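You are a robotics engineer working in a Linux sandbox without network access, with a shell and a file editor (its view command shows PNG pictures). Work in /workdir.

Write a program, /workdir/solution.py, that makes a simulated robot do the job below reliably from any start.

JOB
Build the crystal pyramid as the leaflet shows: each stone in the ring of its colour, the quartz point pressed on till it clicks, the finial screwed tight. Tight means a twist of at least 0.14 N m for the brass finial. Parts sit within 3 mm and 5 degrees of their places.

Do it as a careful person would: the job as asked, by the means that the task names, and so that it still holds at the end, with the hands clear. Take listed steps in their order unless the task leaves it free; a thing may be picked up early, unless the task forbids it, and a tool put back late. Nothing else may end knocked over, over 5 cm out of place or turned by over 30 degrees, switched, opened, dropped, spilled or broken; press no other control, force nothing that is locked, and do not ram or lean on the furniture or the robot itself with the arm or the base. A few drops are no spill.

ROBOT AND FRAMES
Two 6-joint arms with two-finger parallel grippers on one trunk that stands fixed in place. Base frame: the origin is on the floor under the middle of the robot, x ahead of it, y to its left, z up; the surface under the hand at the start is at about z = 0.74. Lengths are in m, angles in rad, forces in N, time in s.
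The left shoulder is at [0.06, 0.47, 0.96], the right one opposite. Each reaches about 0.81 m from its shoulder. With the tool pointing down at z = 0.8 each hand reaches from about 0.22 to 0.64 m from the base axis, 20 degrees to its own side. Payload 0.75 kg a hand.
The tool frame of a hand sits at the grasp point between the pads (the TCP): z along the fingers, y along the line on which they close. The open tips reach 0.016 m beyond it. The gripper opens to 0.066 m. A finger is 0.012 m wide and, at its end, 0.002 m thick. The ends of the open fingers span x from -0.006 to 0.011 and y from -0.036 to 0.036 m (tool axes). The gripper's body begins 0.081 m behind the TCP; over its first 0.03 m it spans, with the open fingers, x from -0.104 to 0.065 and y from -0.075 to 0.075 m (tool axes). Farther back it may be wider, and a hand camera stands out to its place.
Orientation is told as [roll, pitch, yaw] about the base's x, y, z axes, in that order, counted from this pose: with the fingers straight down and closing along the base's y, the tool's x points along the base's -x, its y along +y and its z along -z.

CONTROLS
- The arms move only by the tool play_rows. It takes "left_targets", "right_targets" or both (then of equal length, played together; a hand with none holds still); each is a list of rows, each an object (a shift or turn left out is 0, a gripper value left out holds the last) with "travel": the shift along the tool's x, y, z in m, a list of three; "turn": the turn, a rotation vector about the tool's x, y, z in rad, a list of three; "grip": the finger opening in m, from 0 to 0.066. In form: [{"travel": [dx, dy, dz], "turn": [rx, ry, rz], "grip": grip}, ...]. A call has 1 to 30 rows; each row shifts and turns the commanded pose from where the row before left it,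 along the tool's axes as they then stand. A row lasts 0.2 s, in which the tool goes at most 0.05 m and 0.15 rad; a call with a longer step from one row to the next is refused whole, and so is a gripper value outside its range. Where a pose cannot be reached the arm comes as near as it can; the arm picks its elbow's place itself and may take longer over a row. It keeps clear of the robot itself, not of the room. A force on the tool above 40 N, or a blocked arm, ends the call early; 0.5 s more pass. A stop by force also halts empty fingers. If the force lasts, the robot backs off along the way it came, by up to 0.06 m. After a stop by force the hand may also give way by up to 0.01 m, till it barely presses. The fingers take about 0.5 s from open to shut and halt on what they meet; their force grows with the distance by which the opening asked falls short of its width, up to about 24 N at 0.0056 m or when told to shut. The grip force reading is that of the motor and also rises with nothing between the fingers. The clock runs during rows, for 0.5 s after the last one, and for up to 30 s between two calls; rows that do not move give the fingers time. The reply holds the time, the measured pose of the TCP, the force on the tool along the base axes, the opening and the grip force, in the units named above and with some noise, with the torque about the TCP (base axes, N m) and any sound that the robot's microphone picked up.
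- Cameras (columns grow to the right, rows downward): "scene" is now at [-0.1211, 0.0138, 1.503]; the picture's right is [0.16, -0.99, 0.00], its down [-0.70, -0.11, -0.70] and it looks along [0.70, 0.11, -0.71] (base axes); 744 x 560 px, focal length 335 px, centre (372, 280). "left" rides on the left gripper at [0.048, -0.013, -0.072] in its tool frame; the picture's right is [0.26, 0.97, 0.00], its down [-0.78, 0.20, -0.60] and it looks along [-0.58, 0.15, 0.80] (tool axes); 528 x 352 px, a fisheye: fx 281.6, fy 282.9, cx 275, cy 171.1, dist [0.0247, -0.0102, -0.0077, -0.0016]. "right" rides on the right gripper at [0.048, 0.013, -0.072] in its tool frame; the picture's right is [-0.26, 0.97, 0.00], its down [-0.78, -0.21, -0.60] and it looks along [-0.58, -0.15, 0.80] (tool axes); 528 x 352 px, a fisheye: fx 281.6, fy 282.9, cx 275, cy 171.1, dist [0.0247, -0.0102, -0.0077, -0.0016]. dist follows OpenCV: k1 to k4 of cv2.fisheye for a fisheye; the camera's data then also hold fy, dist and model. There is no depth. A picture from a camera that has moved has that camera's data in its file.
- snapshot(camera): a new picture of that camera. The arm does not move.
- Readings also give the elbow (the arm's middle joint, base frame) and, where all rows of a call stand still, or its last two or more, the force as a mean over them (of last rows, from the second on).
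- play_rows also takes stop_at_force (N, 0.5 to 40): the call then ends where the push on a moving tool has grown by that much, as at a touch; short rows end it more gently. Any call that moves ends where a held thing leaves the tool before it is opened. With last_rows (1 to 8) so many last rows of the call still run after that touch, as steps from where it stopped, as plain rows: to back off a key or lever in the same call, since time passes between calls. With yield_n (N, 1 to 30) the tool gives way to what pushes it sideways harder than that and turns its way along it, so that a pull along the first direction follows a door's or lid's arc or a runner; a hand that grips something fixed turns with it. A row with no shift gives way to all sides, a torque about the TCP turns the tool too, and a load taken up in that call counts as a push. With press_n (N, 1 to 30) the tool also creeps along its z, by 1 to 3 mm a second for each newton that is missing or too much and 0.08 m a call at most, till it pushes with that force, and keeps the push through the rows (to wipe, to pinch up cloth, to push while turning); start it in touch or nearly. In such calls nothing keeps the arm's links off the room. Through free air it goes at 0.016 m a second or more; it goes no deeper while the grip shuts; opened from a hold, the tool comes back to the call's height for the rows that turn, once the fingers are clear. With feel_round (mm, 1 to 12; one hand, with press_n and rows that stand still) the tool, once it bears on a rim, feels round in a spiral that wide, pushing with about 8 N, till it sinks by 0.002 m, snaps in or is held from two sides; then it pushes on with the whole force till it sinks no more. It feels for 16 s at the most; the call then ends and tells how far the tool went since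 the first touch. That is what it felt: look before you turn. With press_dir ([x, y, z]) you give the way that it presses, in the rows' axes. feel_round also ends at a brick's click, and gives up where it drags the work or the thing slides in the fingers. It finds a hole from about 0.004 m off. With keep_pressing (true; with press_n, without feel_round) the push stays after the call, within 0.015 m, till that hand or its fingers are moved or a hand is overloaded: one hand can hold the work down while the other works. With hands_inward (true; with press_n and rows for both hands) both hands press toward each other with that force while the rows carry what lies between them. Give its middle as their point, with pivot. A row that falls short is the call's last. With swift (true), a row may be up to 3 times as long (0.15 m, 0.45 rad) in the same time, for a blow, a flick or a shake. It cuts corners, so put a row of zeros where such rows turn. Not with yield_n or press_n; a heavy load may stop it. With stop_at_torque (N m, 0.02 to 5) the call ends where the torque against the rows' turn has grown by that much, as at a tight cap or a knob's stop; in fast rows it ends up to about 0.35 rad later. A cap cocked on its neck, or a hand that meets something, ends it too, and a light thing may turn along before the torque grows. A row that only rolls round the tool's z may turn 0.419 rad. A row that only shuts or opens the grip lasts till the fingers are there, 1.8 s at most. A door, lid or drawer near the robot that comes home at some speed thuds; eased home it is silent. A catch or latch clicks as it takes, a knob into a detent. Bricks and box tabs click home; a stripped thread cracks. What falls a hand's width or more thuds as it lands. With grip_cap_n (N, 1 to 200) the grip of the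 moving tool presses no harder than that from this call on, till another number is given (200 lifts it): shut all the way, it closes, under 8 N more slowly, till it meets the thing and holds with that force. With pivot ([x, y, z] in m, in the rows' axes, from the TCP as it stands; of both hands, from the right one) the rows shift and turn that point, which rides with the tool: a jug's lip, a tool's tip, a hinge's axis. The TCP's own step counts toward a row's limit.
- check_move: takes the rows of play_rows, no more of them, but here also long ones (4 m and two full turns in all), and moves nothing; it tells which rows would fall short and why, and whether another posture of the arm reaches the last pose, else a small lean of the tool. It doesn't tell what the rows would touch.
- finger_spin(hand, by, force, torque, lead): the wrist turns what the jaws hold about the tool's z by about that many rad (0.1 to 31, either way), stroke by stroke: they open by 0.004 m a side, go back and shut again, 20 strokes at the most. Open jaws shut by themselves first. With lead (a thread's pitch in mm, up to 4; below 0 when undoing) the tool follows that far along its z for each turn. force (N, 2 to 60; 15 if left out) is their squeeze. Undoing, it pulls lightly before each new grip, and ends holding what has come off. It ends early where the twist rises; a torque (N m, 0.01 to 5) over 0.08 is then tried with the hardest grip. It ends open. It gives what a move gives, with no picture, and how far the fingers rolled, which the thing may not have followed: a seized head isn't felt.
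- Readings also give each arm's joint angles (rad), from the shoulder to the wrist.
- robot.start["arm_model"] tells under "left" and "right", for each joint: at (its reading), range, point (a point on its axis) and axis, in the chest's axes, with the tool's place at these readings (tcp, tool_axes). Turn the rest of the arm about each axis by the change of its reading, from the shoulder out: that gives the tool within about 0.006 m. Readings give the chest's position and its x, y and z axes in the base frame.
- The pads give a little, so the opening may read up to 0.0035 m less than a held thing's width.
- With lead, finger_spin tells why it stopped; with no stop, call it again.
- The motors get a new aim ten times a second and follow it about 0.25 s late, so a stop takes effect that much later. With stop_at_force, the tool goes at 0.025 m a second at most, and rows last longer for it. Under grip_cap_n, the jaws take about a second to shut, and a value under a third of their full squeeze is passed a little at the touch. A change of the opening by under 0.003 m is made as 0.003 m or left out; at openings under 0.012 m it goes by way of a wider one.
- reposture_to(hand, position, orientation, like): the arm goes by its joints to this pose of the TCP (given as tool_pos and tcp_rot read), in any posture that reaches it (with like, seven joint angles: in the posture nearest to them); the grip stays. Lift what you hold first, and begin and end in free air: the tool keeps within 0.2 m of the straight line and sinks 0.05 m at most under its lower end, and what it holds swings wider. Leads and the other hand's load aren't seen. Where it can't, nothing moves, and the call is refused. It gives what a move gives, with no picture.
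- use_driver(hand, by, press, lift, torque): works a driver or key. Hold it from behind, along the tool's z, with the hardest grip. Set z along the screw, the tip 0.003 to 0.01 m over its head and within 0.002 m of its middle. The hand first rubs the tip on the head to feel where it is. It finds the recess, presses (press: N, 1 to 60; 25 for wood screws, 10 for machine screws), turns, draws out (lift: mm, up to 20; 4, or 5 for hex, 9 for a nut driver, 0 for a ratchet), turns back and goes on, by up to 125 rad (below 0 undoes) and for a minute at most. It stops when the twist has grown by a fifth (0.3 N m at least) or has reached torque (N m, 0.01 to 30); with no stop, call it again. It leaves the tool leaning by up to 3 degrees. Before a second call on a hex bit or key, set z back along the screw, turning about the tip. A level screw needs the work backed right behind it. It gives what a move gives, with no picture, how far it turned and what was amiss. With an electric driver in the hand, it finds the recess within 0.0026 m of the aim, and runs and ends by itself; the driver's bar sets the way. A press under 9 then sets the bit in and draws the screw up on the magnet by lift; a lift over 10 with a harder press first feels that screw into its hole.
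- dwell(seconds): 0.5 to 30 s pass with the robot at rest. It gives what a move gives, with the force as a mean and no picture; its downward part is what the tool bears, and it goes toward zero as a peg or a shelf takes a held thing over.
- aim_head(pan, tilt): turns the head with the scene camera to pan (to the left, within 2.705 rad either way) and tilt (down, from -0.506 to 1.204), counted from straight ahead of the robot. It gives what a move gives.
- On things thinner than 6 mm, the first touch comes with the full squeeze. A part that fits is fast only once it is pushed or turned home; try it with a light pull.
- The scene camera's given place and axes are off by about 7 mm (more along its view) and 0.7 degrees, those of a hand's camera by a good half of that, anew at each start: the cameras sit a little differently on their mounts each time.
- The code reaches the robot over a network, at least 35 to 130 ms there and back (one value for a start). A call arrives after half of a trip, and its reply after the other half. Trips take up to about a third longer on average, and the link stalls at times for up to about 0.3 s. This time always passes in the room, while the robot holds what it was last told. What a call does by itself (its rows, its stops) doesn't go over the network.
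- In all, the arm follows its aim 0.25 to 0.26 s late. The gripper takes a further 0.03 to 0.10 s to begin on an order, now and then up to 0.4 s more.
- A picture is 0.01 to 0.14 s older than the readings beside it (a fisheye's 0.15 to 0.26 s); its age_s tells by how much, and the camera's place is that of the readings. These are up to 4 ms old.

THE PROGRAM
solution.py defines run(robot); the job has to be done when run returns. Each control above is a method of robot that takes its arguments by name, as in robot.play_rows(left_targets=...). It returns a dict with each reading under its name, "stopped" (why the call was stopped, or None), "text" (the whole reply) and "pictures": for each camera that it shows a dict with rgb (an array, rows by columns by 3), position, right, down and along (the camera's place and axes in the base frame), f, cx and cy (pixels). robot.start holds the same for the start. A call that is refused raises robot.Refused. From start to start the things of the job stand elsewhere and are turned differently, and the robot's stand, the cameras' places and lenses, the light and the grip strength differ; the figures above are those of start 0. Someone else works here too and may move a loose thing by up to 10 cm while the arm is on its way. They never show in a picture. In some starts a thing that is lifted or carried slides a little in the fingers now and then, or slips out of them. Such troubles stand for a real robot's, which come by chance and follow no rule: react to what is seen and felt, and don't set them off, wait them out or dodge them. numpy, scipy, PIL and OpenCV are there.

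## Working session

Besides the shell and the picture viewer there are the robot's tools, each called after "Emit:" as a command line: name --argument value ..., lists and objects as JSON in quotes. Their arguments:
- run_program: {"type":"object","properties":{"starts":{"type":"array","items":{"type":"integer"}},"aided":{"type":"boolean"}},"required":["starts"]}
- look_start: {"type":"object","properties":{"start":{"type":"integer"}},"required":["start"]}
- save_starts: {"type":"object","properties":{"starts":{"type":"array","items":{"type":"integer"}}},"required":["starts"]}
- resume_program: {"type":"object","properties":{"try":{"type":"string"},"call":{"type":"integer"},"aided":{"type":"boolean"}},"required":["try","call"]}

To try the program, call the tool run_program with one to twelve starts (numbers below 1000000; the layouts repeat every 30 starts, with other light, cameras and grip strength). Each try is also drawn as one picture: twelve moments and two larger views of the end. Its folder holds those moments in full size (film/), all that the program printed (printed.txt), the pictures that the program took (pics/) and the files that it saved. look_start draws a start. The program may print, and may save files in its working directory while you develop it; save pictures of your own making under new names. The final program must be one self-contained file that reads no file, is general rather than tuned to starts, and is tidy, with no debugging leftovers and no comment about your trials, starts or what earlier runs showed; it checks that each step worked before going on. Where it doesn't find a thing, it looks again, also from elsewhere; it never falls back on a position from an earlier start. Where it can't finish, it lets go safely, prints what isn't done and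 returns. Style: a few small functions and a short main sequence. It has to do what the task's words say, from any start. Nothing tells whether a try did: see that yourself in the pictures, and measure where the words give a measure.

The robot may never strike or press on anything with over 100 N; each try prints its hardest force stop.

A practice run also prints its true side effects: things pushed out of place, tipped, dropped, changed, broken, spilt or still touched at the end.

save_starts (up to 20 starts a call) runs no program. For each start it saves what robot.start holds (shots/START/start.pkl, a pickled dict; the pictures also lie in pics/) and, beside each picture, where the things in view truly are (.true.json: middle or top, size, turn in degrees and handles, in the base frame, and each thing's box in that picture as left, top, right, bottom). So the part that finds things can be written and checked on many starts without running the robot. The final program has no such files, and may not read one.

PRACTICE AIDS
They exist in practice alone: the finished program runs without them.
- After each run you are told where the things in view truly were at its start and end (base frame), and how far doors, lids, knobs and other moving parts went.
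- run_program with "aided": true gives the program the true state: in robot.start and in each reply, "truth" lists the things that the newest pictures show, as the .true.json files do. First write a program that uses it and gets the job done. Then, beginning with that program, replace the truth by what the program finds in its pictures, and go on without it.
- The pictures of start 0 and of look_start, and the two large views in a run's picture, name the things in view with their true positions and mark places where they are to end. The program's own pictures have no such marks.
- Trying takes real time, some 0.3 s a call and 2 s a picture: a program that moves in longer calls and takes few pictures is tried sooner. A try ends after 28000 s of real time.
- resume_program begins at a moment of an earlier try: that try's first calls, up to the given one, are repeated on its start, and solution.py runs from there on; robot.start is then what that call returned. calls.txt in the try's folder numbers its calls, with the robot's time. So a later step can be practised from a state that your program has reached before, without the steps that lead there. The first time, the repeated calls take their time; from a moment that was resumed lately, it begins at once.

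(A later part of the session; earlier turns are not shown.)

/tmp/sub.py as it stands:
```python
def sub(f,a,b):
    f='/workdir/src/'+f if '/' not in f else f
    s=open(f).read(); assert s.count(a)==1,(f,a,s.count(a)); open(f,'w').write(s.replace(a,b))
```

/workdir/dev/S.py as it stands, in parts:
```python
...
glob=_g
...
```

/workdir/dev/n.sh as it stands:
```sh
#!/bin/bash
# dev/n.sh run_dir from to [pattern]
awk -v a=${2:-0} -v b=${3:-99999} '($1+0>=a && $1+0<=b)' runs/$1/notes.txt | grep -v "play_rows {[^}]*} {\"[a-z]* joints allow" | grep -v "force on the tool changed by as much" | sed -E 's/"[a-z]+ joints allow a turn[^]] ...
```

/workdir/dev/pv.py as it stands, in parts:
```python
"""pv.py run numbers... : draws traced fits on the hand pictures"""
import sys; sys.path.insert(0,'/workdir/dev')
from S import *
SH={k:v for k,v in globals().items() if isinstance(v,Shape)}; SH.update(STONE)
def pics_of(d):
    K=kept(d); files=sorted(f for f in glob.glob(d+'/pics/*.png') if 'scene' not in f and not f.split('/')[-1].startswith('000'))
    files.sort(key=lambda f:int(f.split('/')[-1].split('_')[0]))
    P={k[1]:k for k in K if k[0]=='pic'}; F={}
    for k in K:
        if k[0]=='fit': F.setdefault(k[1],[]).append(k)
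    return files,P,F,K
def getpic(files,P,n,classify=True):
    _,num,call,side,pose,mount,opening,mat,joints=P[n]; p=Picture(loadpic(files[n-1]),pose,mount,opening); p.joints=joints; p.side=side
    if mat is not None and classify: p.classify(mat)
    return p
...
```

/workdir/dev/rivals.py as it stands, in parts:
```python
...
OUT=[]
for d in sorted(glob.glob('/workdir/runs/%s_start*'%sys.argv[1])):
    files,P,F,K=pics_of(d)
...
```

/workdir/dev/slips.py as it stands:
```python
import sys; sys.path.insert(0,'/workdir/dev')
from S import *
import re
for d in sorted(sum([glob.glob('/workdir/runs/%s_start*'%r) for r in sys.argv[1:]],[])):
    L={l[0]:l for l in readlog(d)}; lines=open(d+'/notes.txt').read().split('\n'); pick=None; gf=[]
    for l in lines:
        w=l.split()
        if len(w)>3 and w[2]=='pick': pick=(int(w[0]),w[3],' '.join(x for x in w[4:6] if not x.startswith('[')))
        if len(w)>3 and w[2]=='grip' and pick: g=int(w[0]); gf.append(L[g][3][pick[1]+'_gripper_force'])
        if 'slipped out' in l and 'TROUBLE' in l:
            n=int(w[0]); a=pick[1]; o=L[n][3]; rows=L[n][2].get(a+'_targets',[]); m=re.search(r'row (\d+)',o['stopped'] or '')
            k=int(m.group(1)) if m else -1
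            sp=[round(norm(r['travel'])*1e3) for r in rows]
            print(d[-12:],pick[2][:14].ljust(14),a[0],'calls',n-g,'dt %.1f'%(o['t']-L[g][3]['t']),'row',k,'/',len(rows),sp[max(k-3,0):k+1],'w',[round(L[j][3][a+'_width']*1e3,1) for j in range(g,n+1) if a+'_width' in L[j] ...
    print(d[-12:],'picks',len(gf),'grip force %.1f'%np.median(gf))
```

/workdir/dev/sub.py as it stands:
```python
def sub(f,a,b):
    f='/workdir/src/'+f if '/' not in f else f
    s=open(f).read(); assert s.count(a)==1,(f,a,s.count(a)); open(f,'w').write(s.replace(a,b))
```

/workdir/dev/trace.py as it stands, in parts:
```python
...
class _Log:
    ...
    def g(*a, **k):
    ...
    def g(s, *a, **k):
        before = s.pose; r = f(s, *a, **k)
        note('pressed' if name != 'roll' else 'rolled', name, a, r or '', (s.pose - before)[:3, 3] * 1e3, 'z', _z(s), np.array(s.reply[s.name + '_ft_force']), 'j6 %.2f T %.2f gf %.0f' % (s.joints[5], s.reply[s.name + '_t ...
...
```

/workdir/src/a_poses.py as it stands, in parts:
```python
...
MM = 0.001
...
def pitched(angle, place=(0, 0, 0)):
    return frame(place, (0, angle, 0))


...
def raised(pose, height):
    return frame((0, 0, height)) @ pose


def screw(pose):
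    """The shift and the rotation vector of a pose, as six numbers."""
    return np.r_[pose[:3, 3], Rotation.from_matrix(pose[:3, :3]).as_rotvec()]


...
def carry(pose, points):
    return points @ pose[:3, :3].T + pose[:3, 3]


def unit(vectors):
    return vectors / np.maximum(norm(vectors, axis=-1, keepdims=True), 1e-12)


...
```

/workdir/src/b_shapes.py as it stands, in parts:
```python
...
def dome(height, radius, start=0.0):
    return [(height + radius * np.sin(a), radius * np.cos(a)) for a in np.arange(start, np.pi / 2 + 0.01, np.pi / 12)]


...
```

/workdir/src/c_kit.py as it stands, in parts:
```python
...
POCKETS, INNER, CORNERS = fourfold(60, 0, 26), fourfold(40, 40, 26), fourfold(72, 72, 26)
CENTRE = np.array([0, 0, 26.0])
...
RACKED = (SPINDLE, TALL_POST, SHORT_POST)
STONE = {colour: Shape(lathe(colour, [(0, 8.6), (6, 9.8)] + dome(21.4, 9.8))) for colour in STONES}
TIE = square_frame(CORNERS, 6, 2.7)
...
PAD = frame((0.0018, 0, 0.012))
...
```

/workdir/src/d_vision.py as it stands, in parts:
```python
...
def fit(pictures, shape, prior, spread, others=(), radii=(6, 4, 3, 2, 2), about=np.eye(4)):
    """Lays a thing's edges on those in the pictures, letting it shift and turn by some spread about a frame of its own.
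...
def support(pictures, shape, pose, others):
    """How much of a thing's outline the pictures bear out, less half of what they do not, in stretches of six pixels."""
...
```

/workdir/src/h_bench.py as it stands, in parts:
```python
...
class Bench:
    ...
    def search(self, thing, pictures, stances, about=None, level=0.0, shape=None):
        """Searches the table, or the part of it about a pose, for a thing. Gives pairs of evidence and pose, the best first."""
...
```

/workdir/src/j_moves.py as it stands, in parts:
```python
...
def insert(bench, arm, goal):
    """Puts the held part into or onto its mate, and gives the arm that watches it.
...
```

```bash
cd /workdir && rm /tmp/stones.pkl; python3 - <<'EOF'
import sys; sys.path.insert(0,'dev')
from sub import sub
sub('c_kit.py',"[(0, 8.6), (6, 9.8)] + dome(21.4, 9.8)","[(0, 9.4), (0.8, 9.85)] + dome(21.2, 9.85)")
EOF
cat > dev/land.py <<'EOF'
import sys; sys.path.insert(0,'/workdir/dev')
from pv import *
class O:
    def __init__(s,n,p): s.shape,s.pose=SH[n],p
holes=np.array([CENTRE,*INNER,*CORNERS,*POCKETS])*MM; R=collections.defaultdict(list)
for d in sorted(sum([glob.glob('/workdir/runs/%s_start*'%r) for r in sys.argv[1:]],[])):
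    files,P,F,K=pics_of(d); PL=[k for k in K if k[0]=='plumb']; prev=None
    for n in sorted(F):
        fs=[f for f in F[n] if f[8][0]==0.0015]
        if not n or not fs: continue
        f=fs[0]; pl=[g for g in F[n] if g[2]=='PLINTH'][-1][4]; p=getpic(files,P,n); p.pose=f[6]
        pose,q,_=fit([p],SH[f[2]],f[3],f[8],[O(x,q) for x,q in f[7] if x],(12,8,6,4,3,2,2))
        H=carry(pl,holes); h=H[norm((H-pose[:3,3])[:,:2],axis=1).argmin()]; tool=p.pose@inv(p.mount)
        ax=np.array([unit(tool[:3,0]*(1,1,0)),unit(tool[:3,1]*(1,1,0))])
        last=[k for k in PL if k[1]<=P[n][2]][-1]; miss=(last[4]@PAD-last[3]@PAD)[:3,3]
        e=np.r_[ax@(pose[:3,3]-h),ax@(f[3][:3,3]-h),ax@miss,ax@pose[:3,2]/10]*1e3; kind='stone' if f[2] in STONE else f[2]; R[kind].append(e)
        if kind=='stone': print(d[-12:].replace('start',''),n,f[2][:4],'tilt %3.0f'%np.degrees(tool[2,0]),'q%.2f'%q,'seen',e[:2].round(1),'believed',e[2:4].round(1),'servo miss',e[4:6].round(1),'lean%',e[6:].round(0))
for k,v in R.items(): print(k,len(v),'mean',np.mean(v,0),'sd',np.std(v,0))
EOF
python3 dev/land.py 017 018 | cut -c1-150
```

```text
017_123 102 pink tilt -28 q0.82 seen [ 2.  -0.1] believed [2.2 0. ] servo miss [2.4 0.1] lean% [-1.  0.]
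017_123 105 pink tilt -29 q0.79 seen [-3.8  0.6] believed [-0.6  0.2] servo miss [-0.4  0.9] lean% [-0.  0.]
017_123 108 pink tilt -30 q0.86 seen [ 2.7 -0.1] believed [1.5 0.1] servo miss [ 1.3 -0. ] lean% [-0.  0.]
017_123 111 pink tilt -30 q0.79 seen [-4.1  1.4] believed [-1.2  1.1] servo miss [-1.2  1. ] lean% [-1.  1.]
017_123 133 purp tilt -35 q0.72 seen [1.6 0.1] believed [-0.7  0.2] servo miss [-0.7  0.2] lean% [ 1. -1.]
017_123 136 purp tilt -34 q0.76 seen [-2.6 -1.1] believed [-0.8 -1.3] servo miss [-0.6 -1.3] lean% [0. 1.]
017_123 139 purp tilt -33 q0.59 seen [-1.1 -1.6] believed [-1.1 -1.3] servo miss [-0.9 -0.8] lean% [1. 1.]
017_123 142 purp tilt -32 q0.64 seen [ 0.5 -1.3] believed [-0.2 -0.9] servo miss [ 0.2 -0.7] lean% [0. 1.]
017_123 145 purp tilt -32 q0.74 seen [-1.7 -1.3] believed [-1.1 -1.3] servo miss [-1.  -1.1] lean% [ 1. -1.]
017_128 103 blue tilt   0 q0.76 seen [0.1 0.4] believed [-1.2  0.7] servo miss [-0.6  0.5] lean% [ 2. -1.]
017_130 100 blue tilt  -3 q0.84 seen [-2.4 -2.1] believed [-2.3 -2.1] servo miss [-1.9 -1.6] lean% [2. 1.]
017_130 115 gree tilt  -6 q0.60 seen [-0.5  1.1] believed [-2.   1.1] servo miss [-1.9  1.3] lean% [ 2. -1.]
017_131 92 pink tilt -30 q0.80 seen [-2.4  0.8] believed [-1.  1.] servo miss [-0.9  0.8] lean% [ 0. -0.]
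017_131 95 pink tilt -32 q0.87 seen [-2.4  0.4] believed [-1.4  0.4] servo miss [-1.4  0.4] lean% [ 1. -0.]
017_131 98 pink tilt -32 q0.83 seen [-3.9 -1.1] believed [-2.8 -1.1] servo miss [-2.4 -0.8] lean% [1. 0.]
017_131 105 purp tilt  -1 q0.76 seen [ 1.6 -0.2] believed [ 0.5 -0.6] servo miss [ 0.4 -0.5] lean% [-2. -1.]
017_132 74 blue tilt -21 q0.70 seen [-0.2  0.8] believed [-0.   0.8] servo miss [0.  0.7] lean% [1. 0.]
017_132 77 blue tilt -21 q0.71 seen [-1.9  0.3] believed [-0.2  0.3] servo miss [-0.2  0.4] lean% [ 0. -0.]
017_132 80 blue tilt -21 q0.59 seen [0.9 0.7] believed [-0.5  0.7] servo miss [-0.1  0.6] lean% [-0.  0.]
017_132 83 blue tilt -20 q0.71 seen [1.7 0.6] believed [0.4 0.6] servo miss [0.5 0.7] lean% [ 0. -0.]
017_132 86 blue tilt -19 q0.62 seen [1.1 0.8] believed [-0.1  0.5] servo miss [0.3 0.5] lean% [ 0. -0.]
017_132 89 blue tilt -19 q0.69 seen [1.5 0.7] believed [-0.2  0.6] servo miss [-0.2  0.6] lean% [ 0. -0.]
017_132 114 purp tilt  -3 q0.89 seen [-0.2 -0.6] believed [ 0.1 -0.7] servo miss [ 0.2 -0.9] lean% [ 4. -0.]
017_134 99 purp tilt -20 q0.77 seen [ 1.4 -1.4] believed [ 1.2 -1.5] servo miss [ 1.3 -1.7] lean% [-1. -0.]
017_135 121 blue tilt -26 q0.68 seen [ 1.2 -1.5] believed [-1.4 -0.5] servo miss [-1.  -0.7] lean% [1. 1.]
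017_135 132 purp tilt -33 q0.73 seen [1.8 0.5] believed [0.4 0.1] servo miss [0.5 0.1] lean% [ 1. -0.]
017_135 135 purp tilt -32 q0.62 seen [-0.6  1.1] believed [-0.2  0.6] servo miss [-0.   0.5] lean% [ 0. -0.]
017_135 138 purp tilt -31 q0.61 seen [0.3 0.9] believed [-0.6  0.7] servo miss [-0.1  0.7] lean% [1. 0.]
017_138 81 pink tilt -30 q0.85 seen [-2.8  0.3] believed [-1.   0.4] servo miss [-0.8  0.4] lean% [-0.  1.]
017_138 107 gree tilt  -2 q0.89 seen [-2.  -1.3] believed [-1.1 -1.4] servo miss [-0.9 -0.9] lean% [2. 0.]
018_124 94 pink tilt -29 q0.79 seen [-2.2  2.1] believed [0.1 2. ] servo miss [0.3 2.2] lean% [-1. -0.]
018_127 106 gree tilt  -3 q0.71 seen [ 0.3 -1.4] believed [-0.6 -0.6] servo miss [-0.8 -0.7] lean% [1. 2.]
018_127 109 gree tilt  -3 q0.76 seen [-0.6  1.3] believed [0.2 0.7] servo miss [0.3 1.1] lean% [ 0. -2.]
018_127 112 gree tilt  -4 q0.76 seen [ 2.4 -0.1] believed [1.8 0.1] servo miss [ 0.7 -0. ] lean% [ 1. -1.]
018_139 80 pink tilt -24 q0.89 seen [-1.8  0.5] believed [-0.9  0.7] servo miss [-0.8  1. ] lean% [0. 1.]
018_139 83 pink tilt -24 q0.85 seen [-2.4  0.8] believed [-1.6  0.8] servo miss [-1.7  0.7] lean% [0. 1.]
018_139 86 pink tilt -25 q0.84 seen [2.9 0.1] believed [1.  0.8] servo miss [-0.2  1.2] lean% [1. 0.]
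018_139 89 pink tilt -23 q0.89 seen [-2.7  1. ] believed [-0.2  0.7] servo miss [-1.4  0.9] lean% [0. 0.]
018_139 92 pink tilt -24 q0.86 seen [-4.7  1. ] believed [-3.7  0.8] servo miss [-2.1  0.8] lean% [ 1. -0.]
018_141 92 blue tilt -39 q0.68 seen [ 1.6 -0.2] believed [-0.4  0.3] servo miss [-0.2  0.8] lean% [ 0. -1.]
018_142 92 blue tilt -25 q0.75 seen [ 2.  -0.2] believed [-0.2  0.4] servo miss [0.1 0.4] lean% [1. 1.]
018_142 99 pink tilt -35 q0.60 seen [ 2.8 -0.4] believed [ 0.6 -0.1] servo miss [0.5 0.2] lean% [0. 0.]
018_142 102 pink tilt -34 q0.68 seen [1.5 0.9] believed [-0.9  0.7] servo miss [-0.7  1.3] lean% [ 0. -1.]
018_142 105 pink tilt -27 q0.82 seen [-1.6  2.2] believed [-0.1  1.9] servo miss [-1.3  1.7] lean% [0. 0.]
018_142 112 purp tilt  -3 q0.72 seen [-1.4 -0.3] believed [-1.3 -0.1] servo miss [-0.7 -0.4] lean% [ 2. -0.]
018_142 115 purp tilt  -4 q0.63 seen [-3.7  3.1] believed [-3.1  2.7] servo miss [-2.8  2.5] lean% [ 1. -2.]
018_143 134 pink tilt -30 q0.81 seen [1.8 0.4] believed [1.1 0.2] servo miss [1. 0.] lean% [ 0. -0.]
018_143 137 pink tilt -29 q0.83 seen [-2.1  1.3] believed [0.6 0.6] servo miss [1.  0.5] lean% [-1. -0.]
018_143 140 pink tilt -31 q0.74 seen [ 3.7 -1.1] believed [ 0.9 -0.7] servo miss [-0.3 -0.7] lean% [1. 0.]
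018_145 80 blue tilt -34 q0.72 seen [1.2 0.8] believed [-0.6  0.2] servo miss [-0.1  0.1] lean% [-0. -1.]
018_145 83 blue tilt -34 q0.66 seen [-2.1  0.9] believed [-1.7  0.9] servo miss [-1.5  0.6] lean% [1. 1.]
018_145 86 blue tilt -34 q0.70 seen [-2.2  1. ] believed [-2.   0.9] servo miss [-2.6  0.7] lean% [ 1. -0.]
018_145 93 pink tilt  -3 q0.82 seen [-2.9  0.5] believed [-1.6  0.6] servo miss [-1.6  0.5] lean% [1. 1.]
018_145 116 purp tilt  -3 q0.62 seen [-3.1 -1.8] believed [-3.2 -1.4] servo miss [-2.9 -1.3] lean% [2. 2.]
018_146 88 pink tilt -29 q0.84 seen [-3.   2.7] believed [-2.7  2.7] servo miss [-2.1  2.4] lean% [ 0. -1.]
018_146 99 gree tilt -31 q0.80 seen [-3.4 -1.1] believed [-2.  -1.1] servo miss [-1.8 -1. ] lean% [ 1. -1.]
018_146 102 gree tilt -31 q0.80 seen [-1.4 -1.1] believed [-0.4 -1. ] servo miss [-0.4 -1.2] lean% [ 0. -0.]
018_146 105 gree tilt -32 q0.73 seen [-1.7 -1. ] believed [-1.1 -1. ] servo miss [-2.  -0.9] lean% [ 1. -0.]
018_147 90 blue tilt -34 q0.69 seen [ 4.2 -1. ] believed [ 1.8 -0.4] servo miss [ 1.7 -0.4] lean% [ 0. -0.]
018_147 93 blue tilt -32 q0.72 seen [-3.1  1.2] believed [-0.1  0.8] servo miss [-0.   1.1] lean% [-0.  0.]
018_154 111 pink tilt -30 q0.88 seen [-0.1  0.4] believed [0.3 0.5] servo miss [0.6 0.7] lean% [1. 2.]
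018_154 114 pink tilt -30 q0.79 seen [-3.9  2.3] believed [-1.8  1.9] servo miss [-1.9  1.8] lean% [ 0. -1.]
018_157 104 gree tilt  -0 q0.84 seen [ 1.2 -1.2] believed [-0.7 -0.9] servo miss [-0.7 -1. ] lean% [2. 0.]
stone 63 mean [-0.62  0.18 -0.6   0.19 -0.55  0.24  0.59 -0.01] sd [2.22 1.14 1.23 1.   1.11 0.96 0.89 0.81]
SHORT_POST 22 mean [ 0.8  -0.3   0.56 -0.23  0.3  -0.16  0.15  0.17] sd [1.83 1.32 1.89 1.32 1.52 1.22 1.54 0.63]
SPINDLE 6 mean [ 1.8   1.05  1.46  1.41  1.4   0.92  0.37 -1.09] sd [1.87 2.16 2.05 2.12 1.9  1.8  2.05 1.04]
QUARTZ 9 mean [-2.68  0.6  -2.31  0.63 -1.42  0.21  0.47  0.26] sd [3.22 1.71 2.61 1.78 1.86 1.4  1.38 1.08]
TALL_POST 23 mean [ 1.85 -0.18  1.72  0.14  0.76  0.11 -1.24  0.22] sd [1.54 1.6  1.77 1.36 1.89 1.21 2.54 1.21]
COIL 1 mean [-7.86  3.11 -6.32  3.47 -4.3   1.46  2.21 -0.66] sd [0. 0. 0. 0. 0. 0. 0. 0.]
```

```bash
cd /workdir && cat > dev/m.sh <<'EOF'
#!/bin/bash
# compact notes: dev/m.sh RUN_startS from to [lines]
N=4000 dev/n.sh $1 $2 $3 | grep -v "put_aside\|stops so far" | awk '/fit #/{k=$4" "$5; if(k!=p){c=0}; p=k; c++; if(c>'${C:-1}') next} {print}' | cut -c1-${W:-140} | tail -${4:-25}
EOF
chmod +x dev/m.sh; for a in "124 1000 1014" "143 862 875" "149 735 749" "154 950 972"; do set -- $a; echo "== $a"; C=2 dev/m.sh 018_start$1 $2 $3 20; done
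```

```text
== 124 1000 1014
1000 2005 gap 0.56
1002 2008 rolled roll (2.1,) [0.1 -0.1 0.6] z 191.56 [0.5 -0.4 -1.8] j6 2.09 T -0.01 gf 0 
1004 2011 grip 25.7
1004 2011 wring left 
1005 2012 rolled roll (np.float64(2.061047791856126),) [-0.1 -0.1 -0. ] z 182.99 [-0.7 -0.3 8.3] j6 2.09 T 0.13 gf 33 
1006 2012 rolled roll (np.float64(2.021047791856126),) [0. 0.2 -0. ] z 182.99 [0. 0.1 8.1] j6 2.05 T 0.23 gf 34 
1007 2013 rolled roll (np.float64(1.9810477918561258),) [0.1 0.1 -0. ] z 182.98 [-0.2 0.1 9. ] j6 2.01 T 0.23 gf 32 
1008 2014 rolled roll (np.float64(1.9410477918561257),) [0.1 0.2 -0. ] z 182.97 [-1.2 0.3 9. ] j6 1.97 T 0.24 gf 33 
1010 2015 fit #206 PLINTH q0.68 c0.77 [-0.4 0.1 0. -0.2 0. -1.9]
1010 2015 fit #206 PYRAMID q0.69 c0.94 [0.8 0.6 0.3 0.2 4.8 -2.1]
1010 2015 fit #206 PYRAMID q0.69 c0.94 [0.8 0.5 0.3 -0.1 4.9 -1.8]
1010 2015 fit #206 FINIAL q0.81 c0.98 [0. -0.2 -0.4 1.1 0.2 0. ]
1010 2015 fit #206 FINIAL q0.81 c0.98 [0. -0.2 -0.4 1. 0.2 0. ]
1010 2015 gap 0.2
1014 2020 fit #207 PLINTH q0.48 c0.63 [-3.3 1.3 -0. 0.3 -0.2 -4.1]
1014 2020 fit #207 PLINTH q0.44 c0.54 [-3. 2.1 -0. 0. 0. 18.6]
1014 2020 search plinth 0.00@[338 150 740] 0.00@[343 185 740] 0.00@[388 167 740] 0.00@[379 205 740]
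1014 2020 TROUBLE the plinth is not where it was
1014 2020 take_stock 
1014 2020 look_around 
== 143 862 875
 866 1747 fit #187 FINIAL q0.94 c0.98 [-0.3 -0.4 -0.1 -0. 0. 0. ]
 869 1752 touch [-0. 0.8 -0.6] z 17.28 [-0.6 -0.5 0.8]
 870 1753 touch [-0.1 2.5 -1.6] z 11.31 [-1.6 3.9 2. ]
 871 1754 grip 25.7
 872 1756 insert left [351 162 916] 
 875 1763 fit #188 PLINTH q0.36 c0.45 [2.6 2. -0.2 -0.2 -0.1 -5.5]
 875 1763 fit #188 PLINTH q0.32 c0.54 [0.3 2. -0.2 0. 0. -39.3]
 875 1763 search plinth 0.00@[371 182 740] 0.00@[312 188 740] 0.00@[329 241 740] 0.00@[356 263 740]
 875 1763 TROUBLE the plinth is not where it was
 875 1763 resting finial plan(1.6 left 0)
 875 1763 set_down left [398 335 740] 
== 149 735 749
 737 1450 fit #162 TIE q0.66 c0.93 [0.5 0.9 0.4 -0.1 -0.1 1.5]
 740 1456 touch [-0.9 -0.2 0.3] z 36.42 [-0.1 0.1 1.3]
 741 1457 touch [0.1 0.5 0.8] z 31.9 [0.3 -0.3 2.3]
 742 1458 grip 17.9
 743 1460 insert left [438 175 800] 
 747 1466 post_watcher left 
 749 1471 fit #163 PLINTH q0.25 c0.39 [1.4 -0.5 0.1 0.3 -0.2 -2.5]
 749 1471 fit #163 PLINTH q0.26 c0.40 [1.3 -0.5 -0. 0. 0. -3.9]
 749 1471 search plinth 0.24@[441 147 741]
 749 1471 TROUBLE the plinth is not where it was
== 154 950 972
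 956 1948 wring left 
 957 1949 rolled roll (np.float64(2.0705988611807036),) [-0.1 0.3 0. ] z 179.63 [-2. 0.5 4. ] j6 2.09 T 0.06 gf 28 
 958 1950 rolled roll (np.float64(2.0305988611807035),) [0.3 -0.4 0.2] z 179.79 [0. 0.8 7.7] j6 2.04 T 0.12 gf 28 
 959 1951 rolled roll (np.float64(1.9905988611807035),) [-0.2 0.4 0.1] z 179.93 [-2. 2.3 2.9] j6 2.01 T 0.13 gf 29 
 960 1952 rolled roll (np.float64(1.9505988611807035),) [-0.2 -0.2 -0. ] z 179.92 [1. -0.8 5.5] j6 1.97 T 0.13 gf 28 
 961 1953 rolled roll (np.float64(1.9105988611807034),) [-0.2 -0.3 -0. ] z 179.89 [0.6 -1.7 6.2] j6 1.93 T 0.20 gf 28 
 962 1954 rolled roll (np.float64(1.8705988611807034),) [-0.5 0.2 -0.1] z 179.81 [-2.2 0.9 2.9] j6 1.90 T 0.18 gf 28 
 963 1954 rolled roll (np.float64(1.8305988611807034),) [-0.3 -0.3 -0. ] z 179.79 [-1. 0. 3.3] j6 1.84 T 0.08 gf 28 
 964 1955 rolled roll (np.float64(1.7905988611807033),) [0.2 -0.7 -0.2] z 179.57 [-0.5 0.4 4.6] j6 1.80 T 0.14 gf 28 
 965 1956 rolled roll (np.float64(1.7505988611807033),) [-0.9 0.1 0.1] z 179.63 [-2.7 2.1 2.5] j6 1.77 T 0.15 gf 28 
 966 1957 rolled roll (np.float64(1.7105988611807033),) [0.4 -0.7 0.1] z 179.68 [-0.4 -1. 7.4] j6 1.74 T 0.16 gf 28 
 967 1958 rolled roll (np.float64(1.6705988611807032),) [-0.7 0.3 -0.1] z 179.61 [-2.1 0.1 3.2] j6 1.70 T 0.24 gf 28 
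 968 1958 rolled roll (np.float64(1.6305988611807032),) [0.2 -1.3 -0.3] z 179.27 [0.3 -2.4 7.7] j6 1.64 T 0.06 gf 28 
 969 1959 rolled roll (np.float64(1.5905988611807031),) [0. 0.2 0. ] z 179.29 [-1.3 0.2 6.4] j6 1.60 T 0.10 gf 28 
 970 1960 rolled roll (np.float64(1.5505988611807031),) [-0.2 -0. -0. ] z 179.28 [0. 0.3 4.9] j6 1.56 T 0.01 gf 28 
 971 1961 rolled roll (np.float64(1.510598861180703),) [-2.4 -1. -0.2] z 179.12 [-2.1 -1.5 4.3] j6 1.51 T -0.08 gf 19 
 972 1962 > play_rows {} {'stopped': 'stopped in row 1 (left hand): the held thing left the tool; the commanded pose is now the measured one
 972 1962 TROUBLE the finial has slipped out of the fingers
 972 1962 take_stock 
 972 1962 look_around 
```

```bash
cd /workdir && cat > dev/wr.py <<'EOF'
import sys,glob,re
for d in sorted(glob.glob('/workdir/runs/%s_start*'%sys.argv[1])):
    out=[]; on=False
    for l in open(d+'/notes.txt'):
        w=l.split()
        if len(w)<3: continue
        if w[2]=='wring': on=True; out.append('W[')
        elif w[2]=='rolled':
            m=re.search(r'j6 (\S+) T (\S+) gf (\S+)',l); gf=m[3]
            if on and int(gf)>5: out.append(m[2][-3:] if m[2][0]!='-' else m[2])
            elif 'torque' in l: out.append('stop(%s)'%m[1])
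            elif int(gf)>5: out.append('r')
        elif w[2]=='gap': out.append((']' if on else '')+'g'+w[3][:4]); on=False
        elif w[2]=='check_seat' and w[3]=='finial': out.append(w[4])
        elif w[2]=='TROUBLE' and out: out.append('TROUBLE'); on=False
    print(d[-3:],' '.join(out[-42:]).replace('r g','g'))
EOF
python3 dev/wr.py 018 | cut -c1-330; python3 dev/pv.py 018_start124 206 207 s=1.2 c=2 && cp /tmp/v.png /tmp/a.png && python3 dev/pv.py 018_start143 188 s=1.2 c=2 && cp /tmp/v.png /tmp/b.png && python3 dev/pv.py 018_start149 163 s=1.2 c=2 && python3 -c "
import cv2,numpy as np
a,b,d=[cv2.imread('/tmp/%s.png'%n) for n in 'abv']; w=a.shape[1]//2; b[:,w:]=d[:,:w]
cv2.imwrite('/tmp/v.png',np.vstack([a,b]))"
```

```text
124 g6.3 g5.21 g5.46 g4.8 g4.2 g4.18 g2.34 g2.21 g1.65 stop(1.82) g0.56 W[ .13 .23 .23 .24 ]g0.2 TROUBLE FITTED FITTED
127 
139 
141 g5.13 g4.21 g3.78 g3.27 g2.39 g2.11 g0.94 g0.32 g-0.4 stop(1.80) g0.44 W[ .14 .21 .26 .30 ]g0.39 SEATED SEATED FITTED FITTED
142 g5.08 g4.51 g3.84 g3.67 g2.23 g2.1 g1.67 g0.52 g0.25 stop(1.81) g0.51 W[ .11 .11 .19 .16 .18 .25 .19 .18 .27 .25 ]g0.23 FITTED FITTED
143 g6.57 g5.03 g3.92 g3.79 g2.97 g1.92 g1.36 g0.29 g1.56 stop(1.77) g-0.1 W[ .09 .10 .15 .21 .25 .26 ]g-0.1 FITTED FITTED
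145 g4.9 g4.2 g3.74 g2.99 g2.4 g1.99 g1.11 g0.64 g1.25 stop(1.77) g0.54 W[ .15 .24 .20 .27 ]g-0.1 FITTED FITTED
146 g7.31 g7.1 g4.9 g5.05 g5.43 g4.7 g3.79 g3.74 g2.27 stop(1.77) g0.56 W[ .08 .05 .12 .21 .21 .24 .24 ]g-0.0 FITTED FITTED
147 g4.8 g4.88 g3.54 g5.48 g2.04 g1.26 g0.95 g0.53 g2.5 stop(1.85) g0.76 W[ .11 .06 .14 .22 .26 .24 ]g0.02 FITTED FITTED
149 g6.35 g5.86 g4.99 g5.98 g4.91 g4.06 g3.39 g2.89 g2.79 stop(1.81) g0.84 W[ .06 .17 .22 .26 .28 ]g-0.0 FITTED FITTED
154 g0.48 W[ .08 .18 .13 .14 .19 .19 .12 .16 .28 .08 .14 .21 .23 .16 .07 .07 .08 ]g0.23 stop(1.88) g-0.0 W[ .06 .08 .13 .11 .16 .19 .17 .16 .17 .17 .15 .12 .20 .22 .23 .25 ]g0.12 FITTED FITTED
157 g5.73 g4.61 g3.84 g3.31 g2.89 g2.15 g1.36 g0.32 g-0.1 stop(1.76) g0.61 W[ .14 .15 .17 .10 .19 .24 .25 ]g0.45 FITTED FITTED
```

View /tmp/v.png

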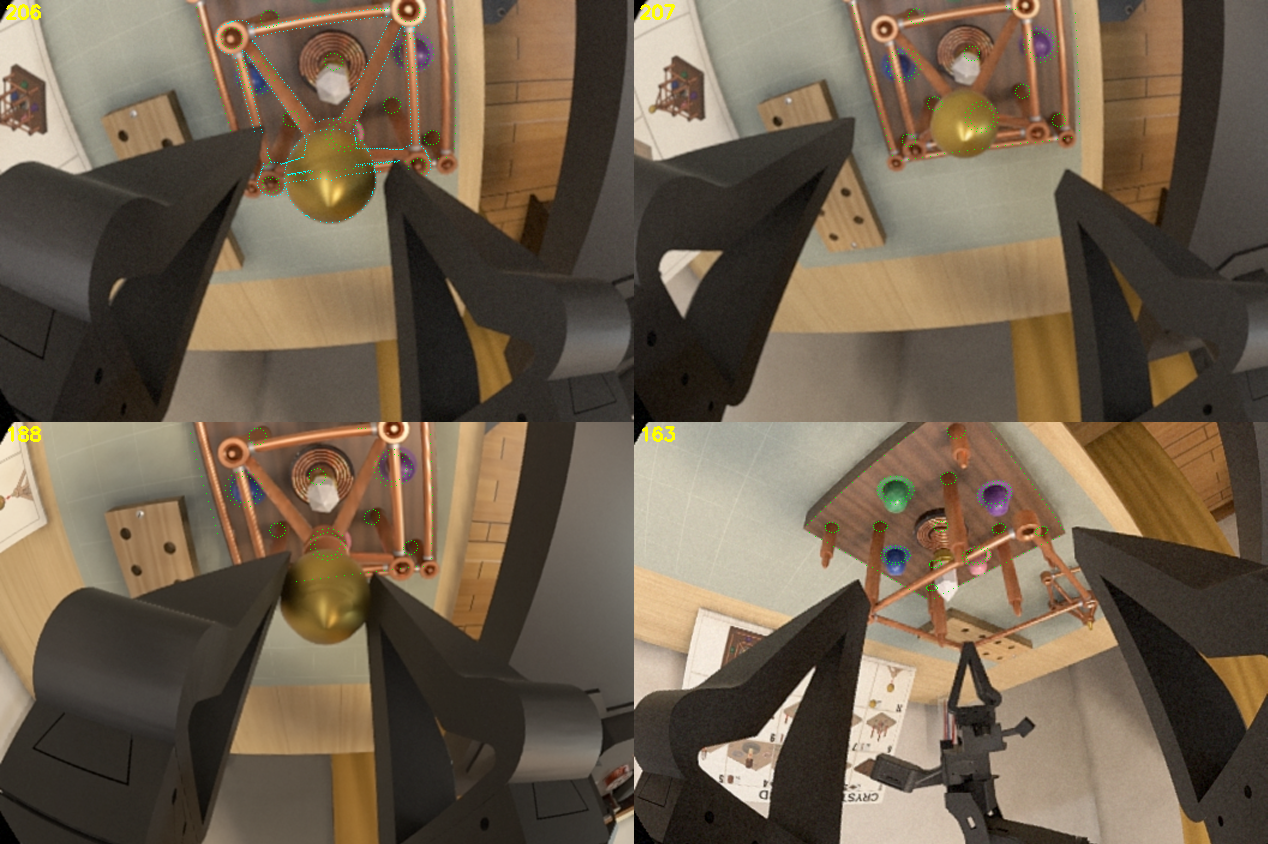

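```bash
cd /workdir && C=1 W=130 dev/m.sh 018_start154 940 1097 400 | grep -v "rolled roll (np\|look_around" | cut -c1-130 | head -64
```

```text
 940 1918 rolled roll (2.1,) [2. 0. 3.7] z 187.92 [0.4 -0.6 -1.6] j6 2.09 T 0.03 gf 0 
 942 1921 grip 26.0
 943 1927 rolled roll (-2.1,) [-2.2 0.5 -0.7] z 176.58 [-2.4 2.1 1.3] j6 -2.10 T 0.04 gf 28 
 945 1928 fit #203 PLINTH q0.83 c0.66 [-0.3 0.3 0. -0.1 -0.2 -1.8]
 945 1928 fit #203 PYRAMID q0.76 c0.94 [0.9 0.6 3.1 -7.5 6.1 -6.3]
 945 1928 fit #203 FINIAL q0.86 c0.98 [-0.2 -0.2 -0.4 1.2 -1.1 -0. ]
 945 1928 gap 2.96
 947 1937 rolled roll (2.1,) [1.5 -0.8 5. ] z 186.47 [0.1 0. -0.2] j6 2.09 T -0.02 gf 0 
 949 1940 grip 26.0
 950 1941 > play_rows {'stop_at_torque': 0.17} {'stopped': 'stopped in row 4 (left hand): the torque grew by the amount asked; the
 950 1941 rolled roll (-2.1,) stopped in row 4 (left hand): the torque grew by the amount asked; the commanded pose is now the mea
 952 1942 fit #204 PLINTH q0.80 c0.69 [-0.4 -0.4 -0.1 -0.1 -0.1 -0.6]
 952 1942 fit #204 PYRAMID q0.76 c0.95 [0.8 1. 0.4 2.1 0. 4.1]
 952 1942 fit #204 FINIAL q0.86 c0.98 [-0.1 -0.2 0.5 0.9 -0.4 0. ]
 952 1942 gap 0.55
 954 1946 rolled roll (2.1,) [-0.1 0. 1.1] z 189.73 [1.2 -0.8 -1.6] j6 2.09 T 0.00 gf 0 
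 956 1948 grip 26.0
 956 1948 wring left 
 972 1962 > play_rows {} {'stopped': 'stopped in row 1 (left hand): the held thing left the tool; the commanded pose is now the me
 972 1962 TROUBLE the finial has slipped out of the fingers
 972 1962 take_stock 
 994 2013 inspect 
1000 2030 fit #215 PLINTH q0.93 c0.87 [0.3 -0.4 0. -1.4 -0.1 0.9]
1000 2030 fit #215 PYRAMID q0.71 c0.98 [-0.2 0. 0.5 -1.3 2.8 -2.9]
1000 2030 check_seat pyramid frame FITTED [-0.2 0. 0.5 -1.3 2.6 -3. ]
1000 2030 look_for finial 
1000 2030 inspect 
1010 2055 fit #218 PLINTH q0.90 c0.87 [0.3 -0.1 -0.2 -1.4 0.4 0.8]
1010 2055 fit #218 FINIAL q0.84 c0.96 [-0.1 0.2 0.6 -1.2 -0.3 -0. ]
1010 2055 check_seat finial SEATED [-0.1 0.2 0.6 -1.2 -0.3 -0. ]
1010 2055 fit_part finial 
1010 2055 straighten finial 
1010 2055 seating finial plan(1.5 left 0)
1010 2055 pick left finial [0 0 25] [376 141 917]
1016 2070 fit #219 PLINTH q0.77 c0.59 [0.1 -0.1 -0.1 -0. -0.1 -6.5]
1016 2070 fit #219 FINIAL q0.83 c0.98 [-0.2 1.1 0.6 -6.3 -1.1 -0. ]
1016 2070 check_seat finial SEATED [-0.2 1. 0.5 -6. -1.2 -0. ]
1019 2075 touch [-0. 1.2 -1.2] z 193.46 [0.3 -1.3 2. ]
1020 2076 touch [0.3 1.1 0.4] z 190.06 [0.5 0.3 1.8]
1021 2077 grip 25.6
1022 2078 screw_tight left 
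1023 2080 > play_rows {'stop_at_torque': 0.17} {'stopped': 'stopped in row 2 (left hand): the torque grew by the amount asked; the
1023 2080 rolled roll (-2.1,) stopped in row 2 (left hand): the torque grew by the amount asked; the commanded pose is now the mea
1025 2081 fit #220 PLINTH q0.78 c0.65 [-0. -0. -0.2 0.1 -0. 1.1]
1025 2081 fit #220 PYRAMID q0.72 c0.93 [-0.2 0.3 0.4 -17.2 -9.8 -58.3]
1025 2081 fit #220 FINIAL q0.87 c0.98 [0. 0.2 -4.7 -1.2 0.3 0. ]
1025 2081 gap 0.48
1027 2089 rolled roll (2.1,) [2.4 -0.1 6. ] z 190.06 [0.7 -2.1 -0.6] j6 2.10 T 0.02 gf 0 
1029 2092 grip 26.4
1029 2092 wring left 
1048 2108 fit #221 PLINTH q0.83 c0.72 [-0.6 0. -0. 0. 0.2 2.9]
1048 2108 fit #221 PYRAMID q0.73 c0.98 [0.8 0.9 -0.1 3.3 1.5 5.1]
1048 2108 fit #221 FINIAL q0.83 c0.98 [-0.1 0. 0. -0.2 -0.6 0. ]
1048 2108 gap 0.23
1050 2112 rolled roll (2.1,) [0.4 -0.3 3. ] z 182.33 [1.8 -2.6 -0.9] j6 2.10 T -0.04 gf 0 
1052 2114 grip 26.0
1053 2115 > play_rows {'stop_at_torque': 0.17} {'stopped': 'stopped in row 3 (left hand): the torque grew by the amount asked; the
1053 2115 rolled roll (-2.1,) stopped in row 3 (left hand): the torque grew by the amount asked; the commanded pose is now the mea
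1055 2116 fit #222 PLINTH q0.74 c0.69 [-0.2 0.2 -0.1 -0.4 -0.2 -0.7]
1055 2116 fit #222 PYRAMID q0.77 c0.95 [1.8 0.7 0.3 -1. 0.4 -75.8]
1055 2116 fit #222 FINIAL q0.85 c0.97 [-0.3 -0. -0.4 0.2 -1.5 0. ]
1055 2116 gap -0.04
1057 2120 rolled roll (2.1,) [0.4 0. 1.6] z 189.79 [1.7 -2.2 -1.2] j6 2.10 T 0.01 gf 0 
1059 2123 grip 26.0
```

```bash
cd /workdir && for a in "147 836 850" "147 872 960" "157 618 630"; do set -- $a; echo "== $a"; C=1 W=150 dev/m.sh 018_start$1 $2 $3 400 | grep -v "check_seat .*FITTED\|fit #.* \(PLINTH\|TALL\|SHORT\|QUARTZ\|blue\|pink\|green\|purple\|TIE\)\|look_around\|inspect" | head -30; done
```

```text
== 147 836 850
 837 1563 fit #183 PYRAMID q0.86 c0.95 [-1.7 1. 3.3 1.6 -0. -3.8]
 840 1568 touch [0.3 0.2 -0.5] z 68.75 [1. 0.8 2.5]
 841 1569 touch [0.3 0.4 -0. ] z 64.25 [0.9 1.2 1.6]
 842 1570 grip 17.1
 843 1572 set_down right [327 3 740] 
 848 1585 > play_rows {} {'stopped': 'stopped in row 4 (right hand): the held thing left the tool; the commanded pose is now the measured one', 'stopp
 848 1585 TROUBLE the pyramid frame has slipped out of the fingers
 848 1585 take_stock 
== 147 872 960
 875 1650 look_for pyramid frame 
 881 1668 fit #197 PYRAMID q0.23 c0.23 [-0.3 -1.4 -0.4 9.2 -4.8 -1.7]
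 881 1668 check_seat pyramid frame NONE 
 881 1668 search pyramid frame 0.72@[327 6 740]
 881 1668 search pyramid frame 0.03 0.15@[318 43 767] 0.09@[318 -15 757] 0.09@[310 2 763] 0.08@[341 41 762]
 890 1692 fit #199 PYRAMID q0.69 c0.96 [1.2 0.6 -0. -2.3 -5.8 5.9]
 890 1692 fit_part pyramid frame 
 890 1692 seating pyramid frame ideal plan(0.6 left 0)
 890 1692 seating pyramid frame plan(1.2 left 10)
 890 1692 pick left pyramid frame [0 0 73] [327 7 740]
 895 1702 fit #200 PYRAMID q0.85 c0.88 [0.5 0.8 2.3 -1.1 -0.4 -11.6]
 898 1708 touch [-0.4 -0.8 -0.2] z 68.14 [-0.4 -0.8 1.8]
 899 1708 touch [-0.5 0.8 -0.2] z 63.12 [-0.2 0.5 1.5]
 900 1710 grip 17.1
 901 1712 insert left [375 172 850] 
 902 1714 > play_rows {} {'stopped': 'stopped in row 9 (left hand): the held thing left the tool; the commanded pose is now the measured one', 'heard'
 902 1714 TROUBLE the pyramid frame has slipped out of the fingers
 902 1714 take_stock 
 928 1773 look_for pyramid frame 
 934 1790 fit #214 PYRAMID q0.22 c0.24 [0. -1.2 -0. 8. -2.4 -7.8]
 934 1790 check_seat pyramid frame NONE 
 934 1790 search pyramid frame 0.73@[325 9 740]
 934 1790 search pyramid frame 0.03 0.17@[320 45 764] 0.10@[317 -8 756] 0.09@[309 7 763] 0.08@[340 44 764]
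 943 1815 fit #216 PYRAMID q0.71 c0.96 [0.3 0. -1.1 -2.8 -3.2 2.1]
 943 1815 fit_part pyramid frame 
 943 1815 seating pyramid frame ideal plan(0.6 left 0)
 943 1815 seating pyramid frame plan(1.2 left 10)
 943 1815 pick left pyramid frame [0 0 73] [326 10 740]
 948 1822 fit #217 PYRAMID q0.77 c0.92 [-0. 1.2 1.7 -1. 0.1 -3.6]
 951 1827 touch [0.1 0.6 -0.6] z 67.11 [1.4 0. 1. ]
== 157 618 630
 622 1234 fit #136 PYRAMID q0.75 c0.97 [1.5 -0.6 1.1 0.4 -0.9 3.1]
 625 1239 touch [0.8 0.4 1. ] z 68.1 [0.4 -1. 1.4]
 626 1240 touch [1. 0.3 -0.7] z 61.41 [0.5 -1.1 1.3]
 627 1241 grip 0.0
 628 1242 TROUBLE the pyramid frame is not in the fingers
 628 1242 take_stock 
```

```bash
cd /workdir
cat > /tmp/riv2.py <<'EOF'
import sys; sys.path.insert(0,'/workdir/dev')
from pv import *
class O:
    def __init__(s,n,p): s.shape,s.pose=SH[n],p
tot=0
for d in sorted(glob.glob('/workdir/runs/018_start*')):
    files,P,F,K=pics_of(d); landed=False
    for n in sorted(F):
        fs=[f for f in F[n] if f[2] in STONE]
        if n==0 or not fs: continue
        if fs[0][8][0]==0.0015: landed=True
        if fs[0][8][0]==0.01: landed=False
        if abs(fs[0][8][1]-0.0003)>1e-9: continue
        p=getpic(files,P,n); a=fs[0]; p.pose=a[6]; sh=SH[a[2]]; others=[O(x,q) for x,q in a[7] if x]; pads=p.pose@inv(p.mount)@PAD
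        A=fit([p],sh,a[3],a[8],others,(12,8,6,4,3,2,2),inv(a[3])@pads); tot+=1
        slides=list(itertools.product((0,0.008),(0,0.15,-0.15,0.3,-0.3,0.55,-0.55)))[:1 if A[1]>0.72 else None]
        R=[fit([p],sh,st,np.hypot(a[8],[0.004,0,0.006,0,0.12,0]),others,(18,12,8,6,4,3,2,2),inv(st)@pads) for st in [pads@pitched(s)@inv(pads)@raised(A[0],-dr) for dr,s in slides]]
        s0=support([p],sh,A[0],others); S=[support([p],sh,r[0],others)*(r[1]>0.5) for r in R]; b=R[int(np.argmax(S))]
        if max(S)>s0+6:
            e=screw(inv(pads)@b[0]@inv(A[0])@pads)*1e3
            print(d[-3:],n,a[2],'L' if landed else ' ','q %.2f %.2f s %.0f %.0f'%(A[1],b[1],s0,max(S)),'x %.1f z %.1f sw %.0f'%(e[0],e[2],e[4]))
print(tot)
EOF
python3 /tmp/riv2.py
```

```text
124 119 purple   q 0.70 0.84 s 16 24 x -1.1 z 1.6 sw -14
127 79 pink   q 0.84 0.89 s 27 36 x 0.4 z -0.8 sw -10
141 93 blue L q 0.68 0.84 s 16 33 x 0.8 z -0.5 sw -163
143 30 pink   q 0.68 0.85 s 14 22 x -0.5 z 0.8 sw 100
145 27 purple   q 0.69 0.74 s 14 22 x -1.1 z 1.4 sw 8
147 92 blue L q 0.86 0.89 s 24 32 x 0.2 z 0.1 sw -83
185
```

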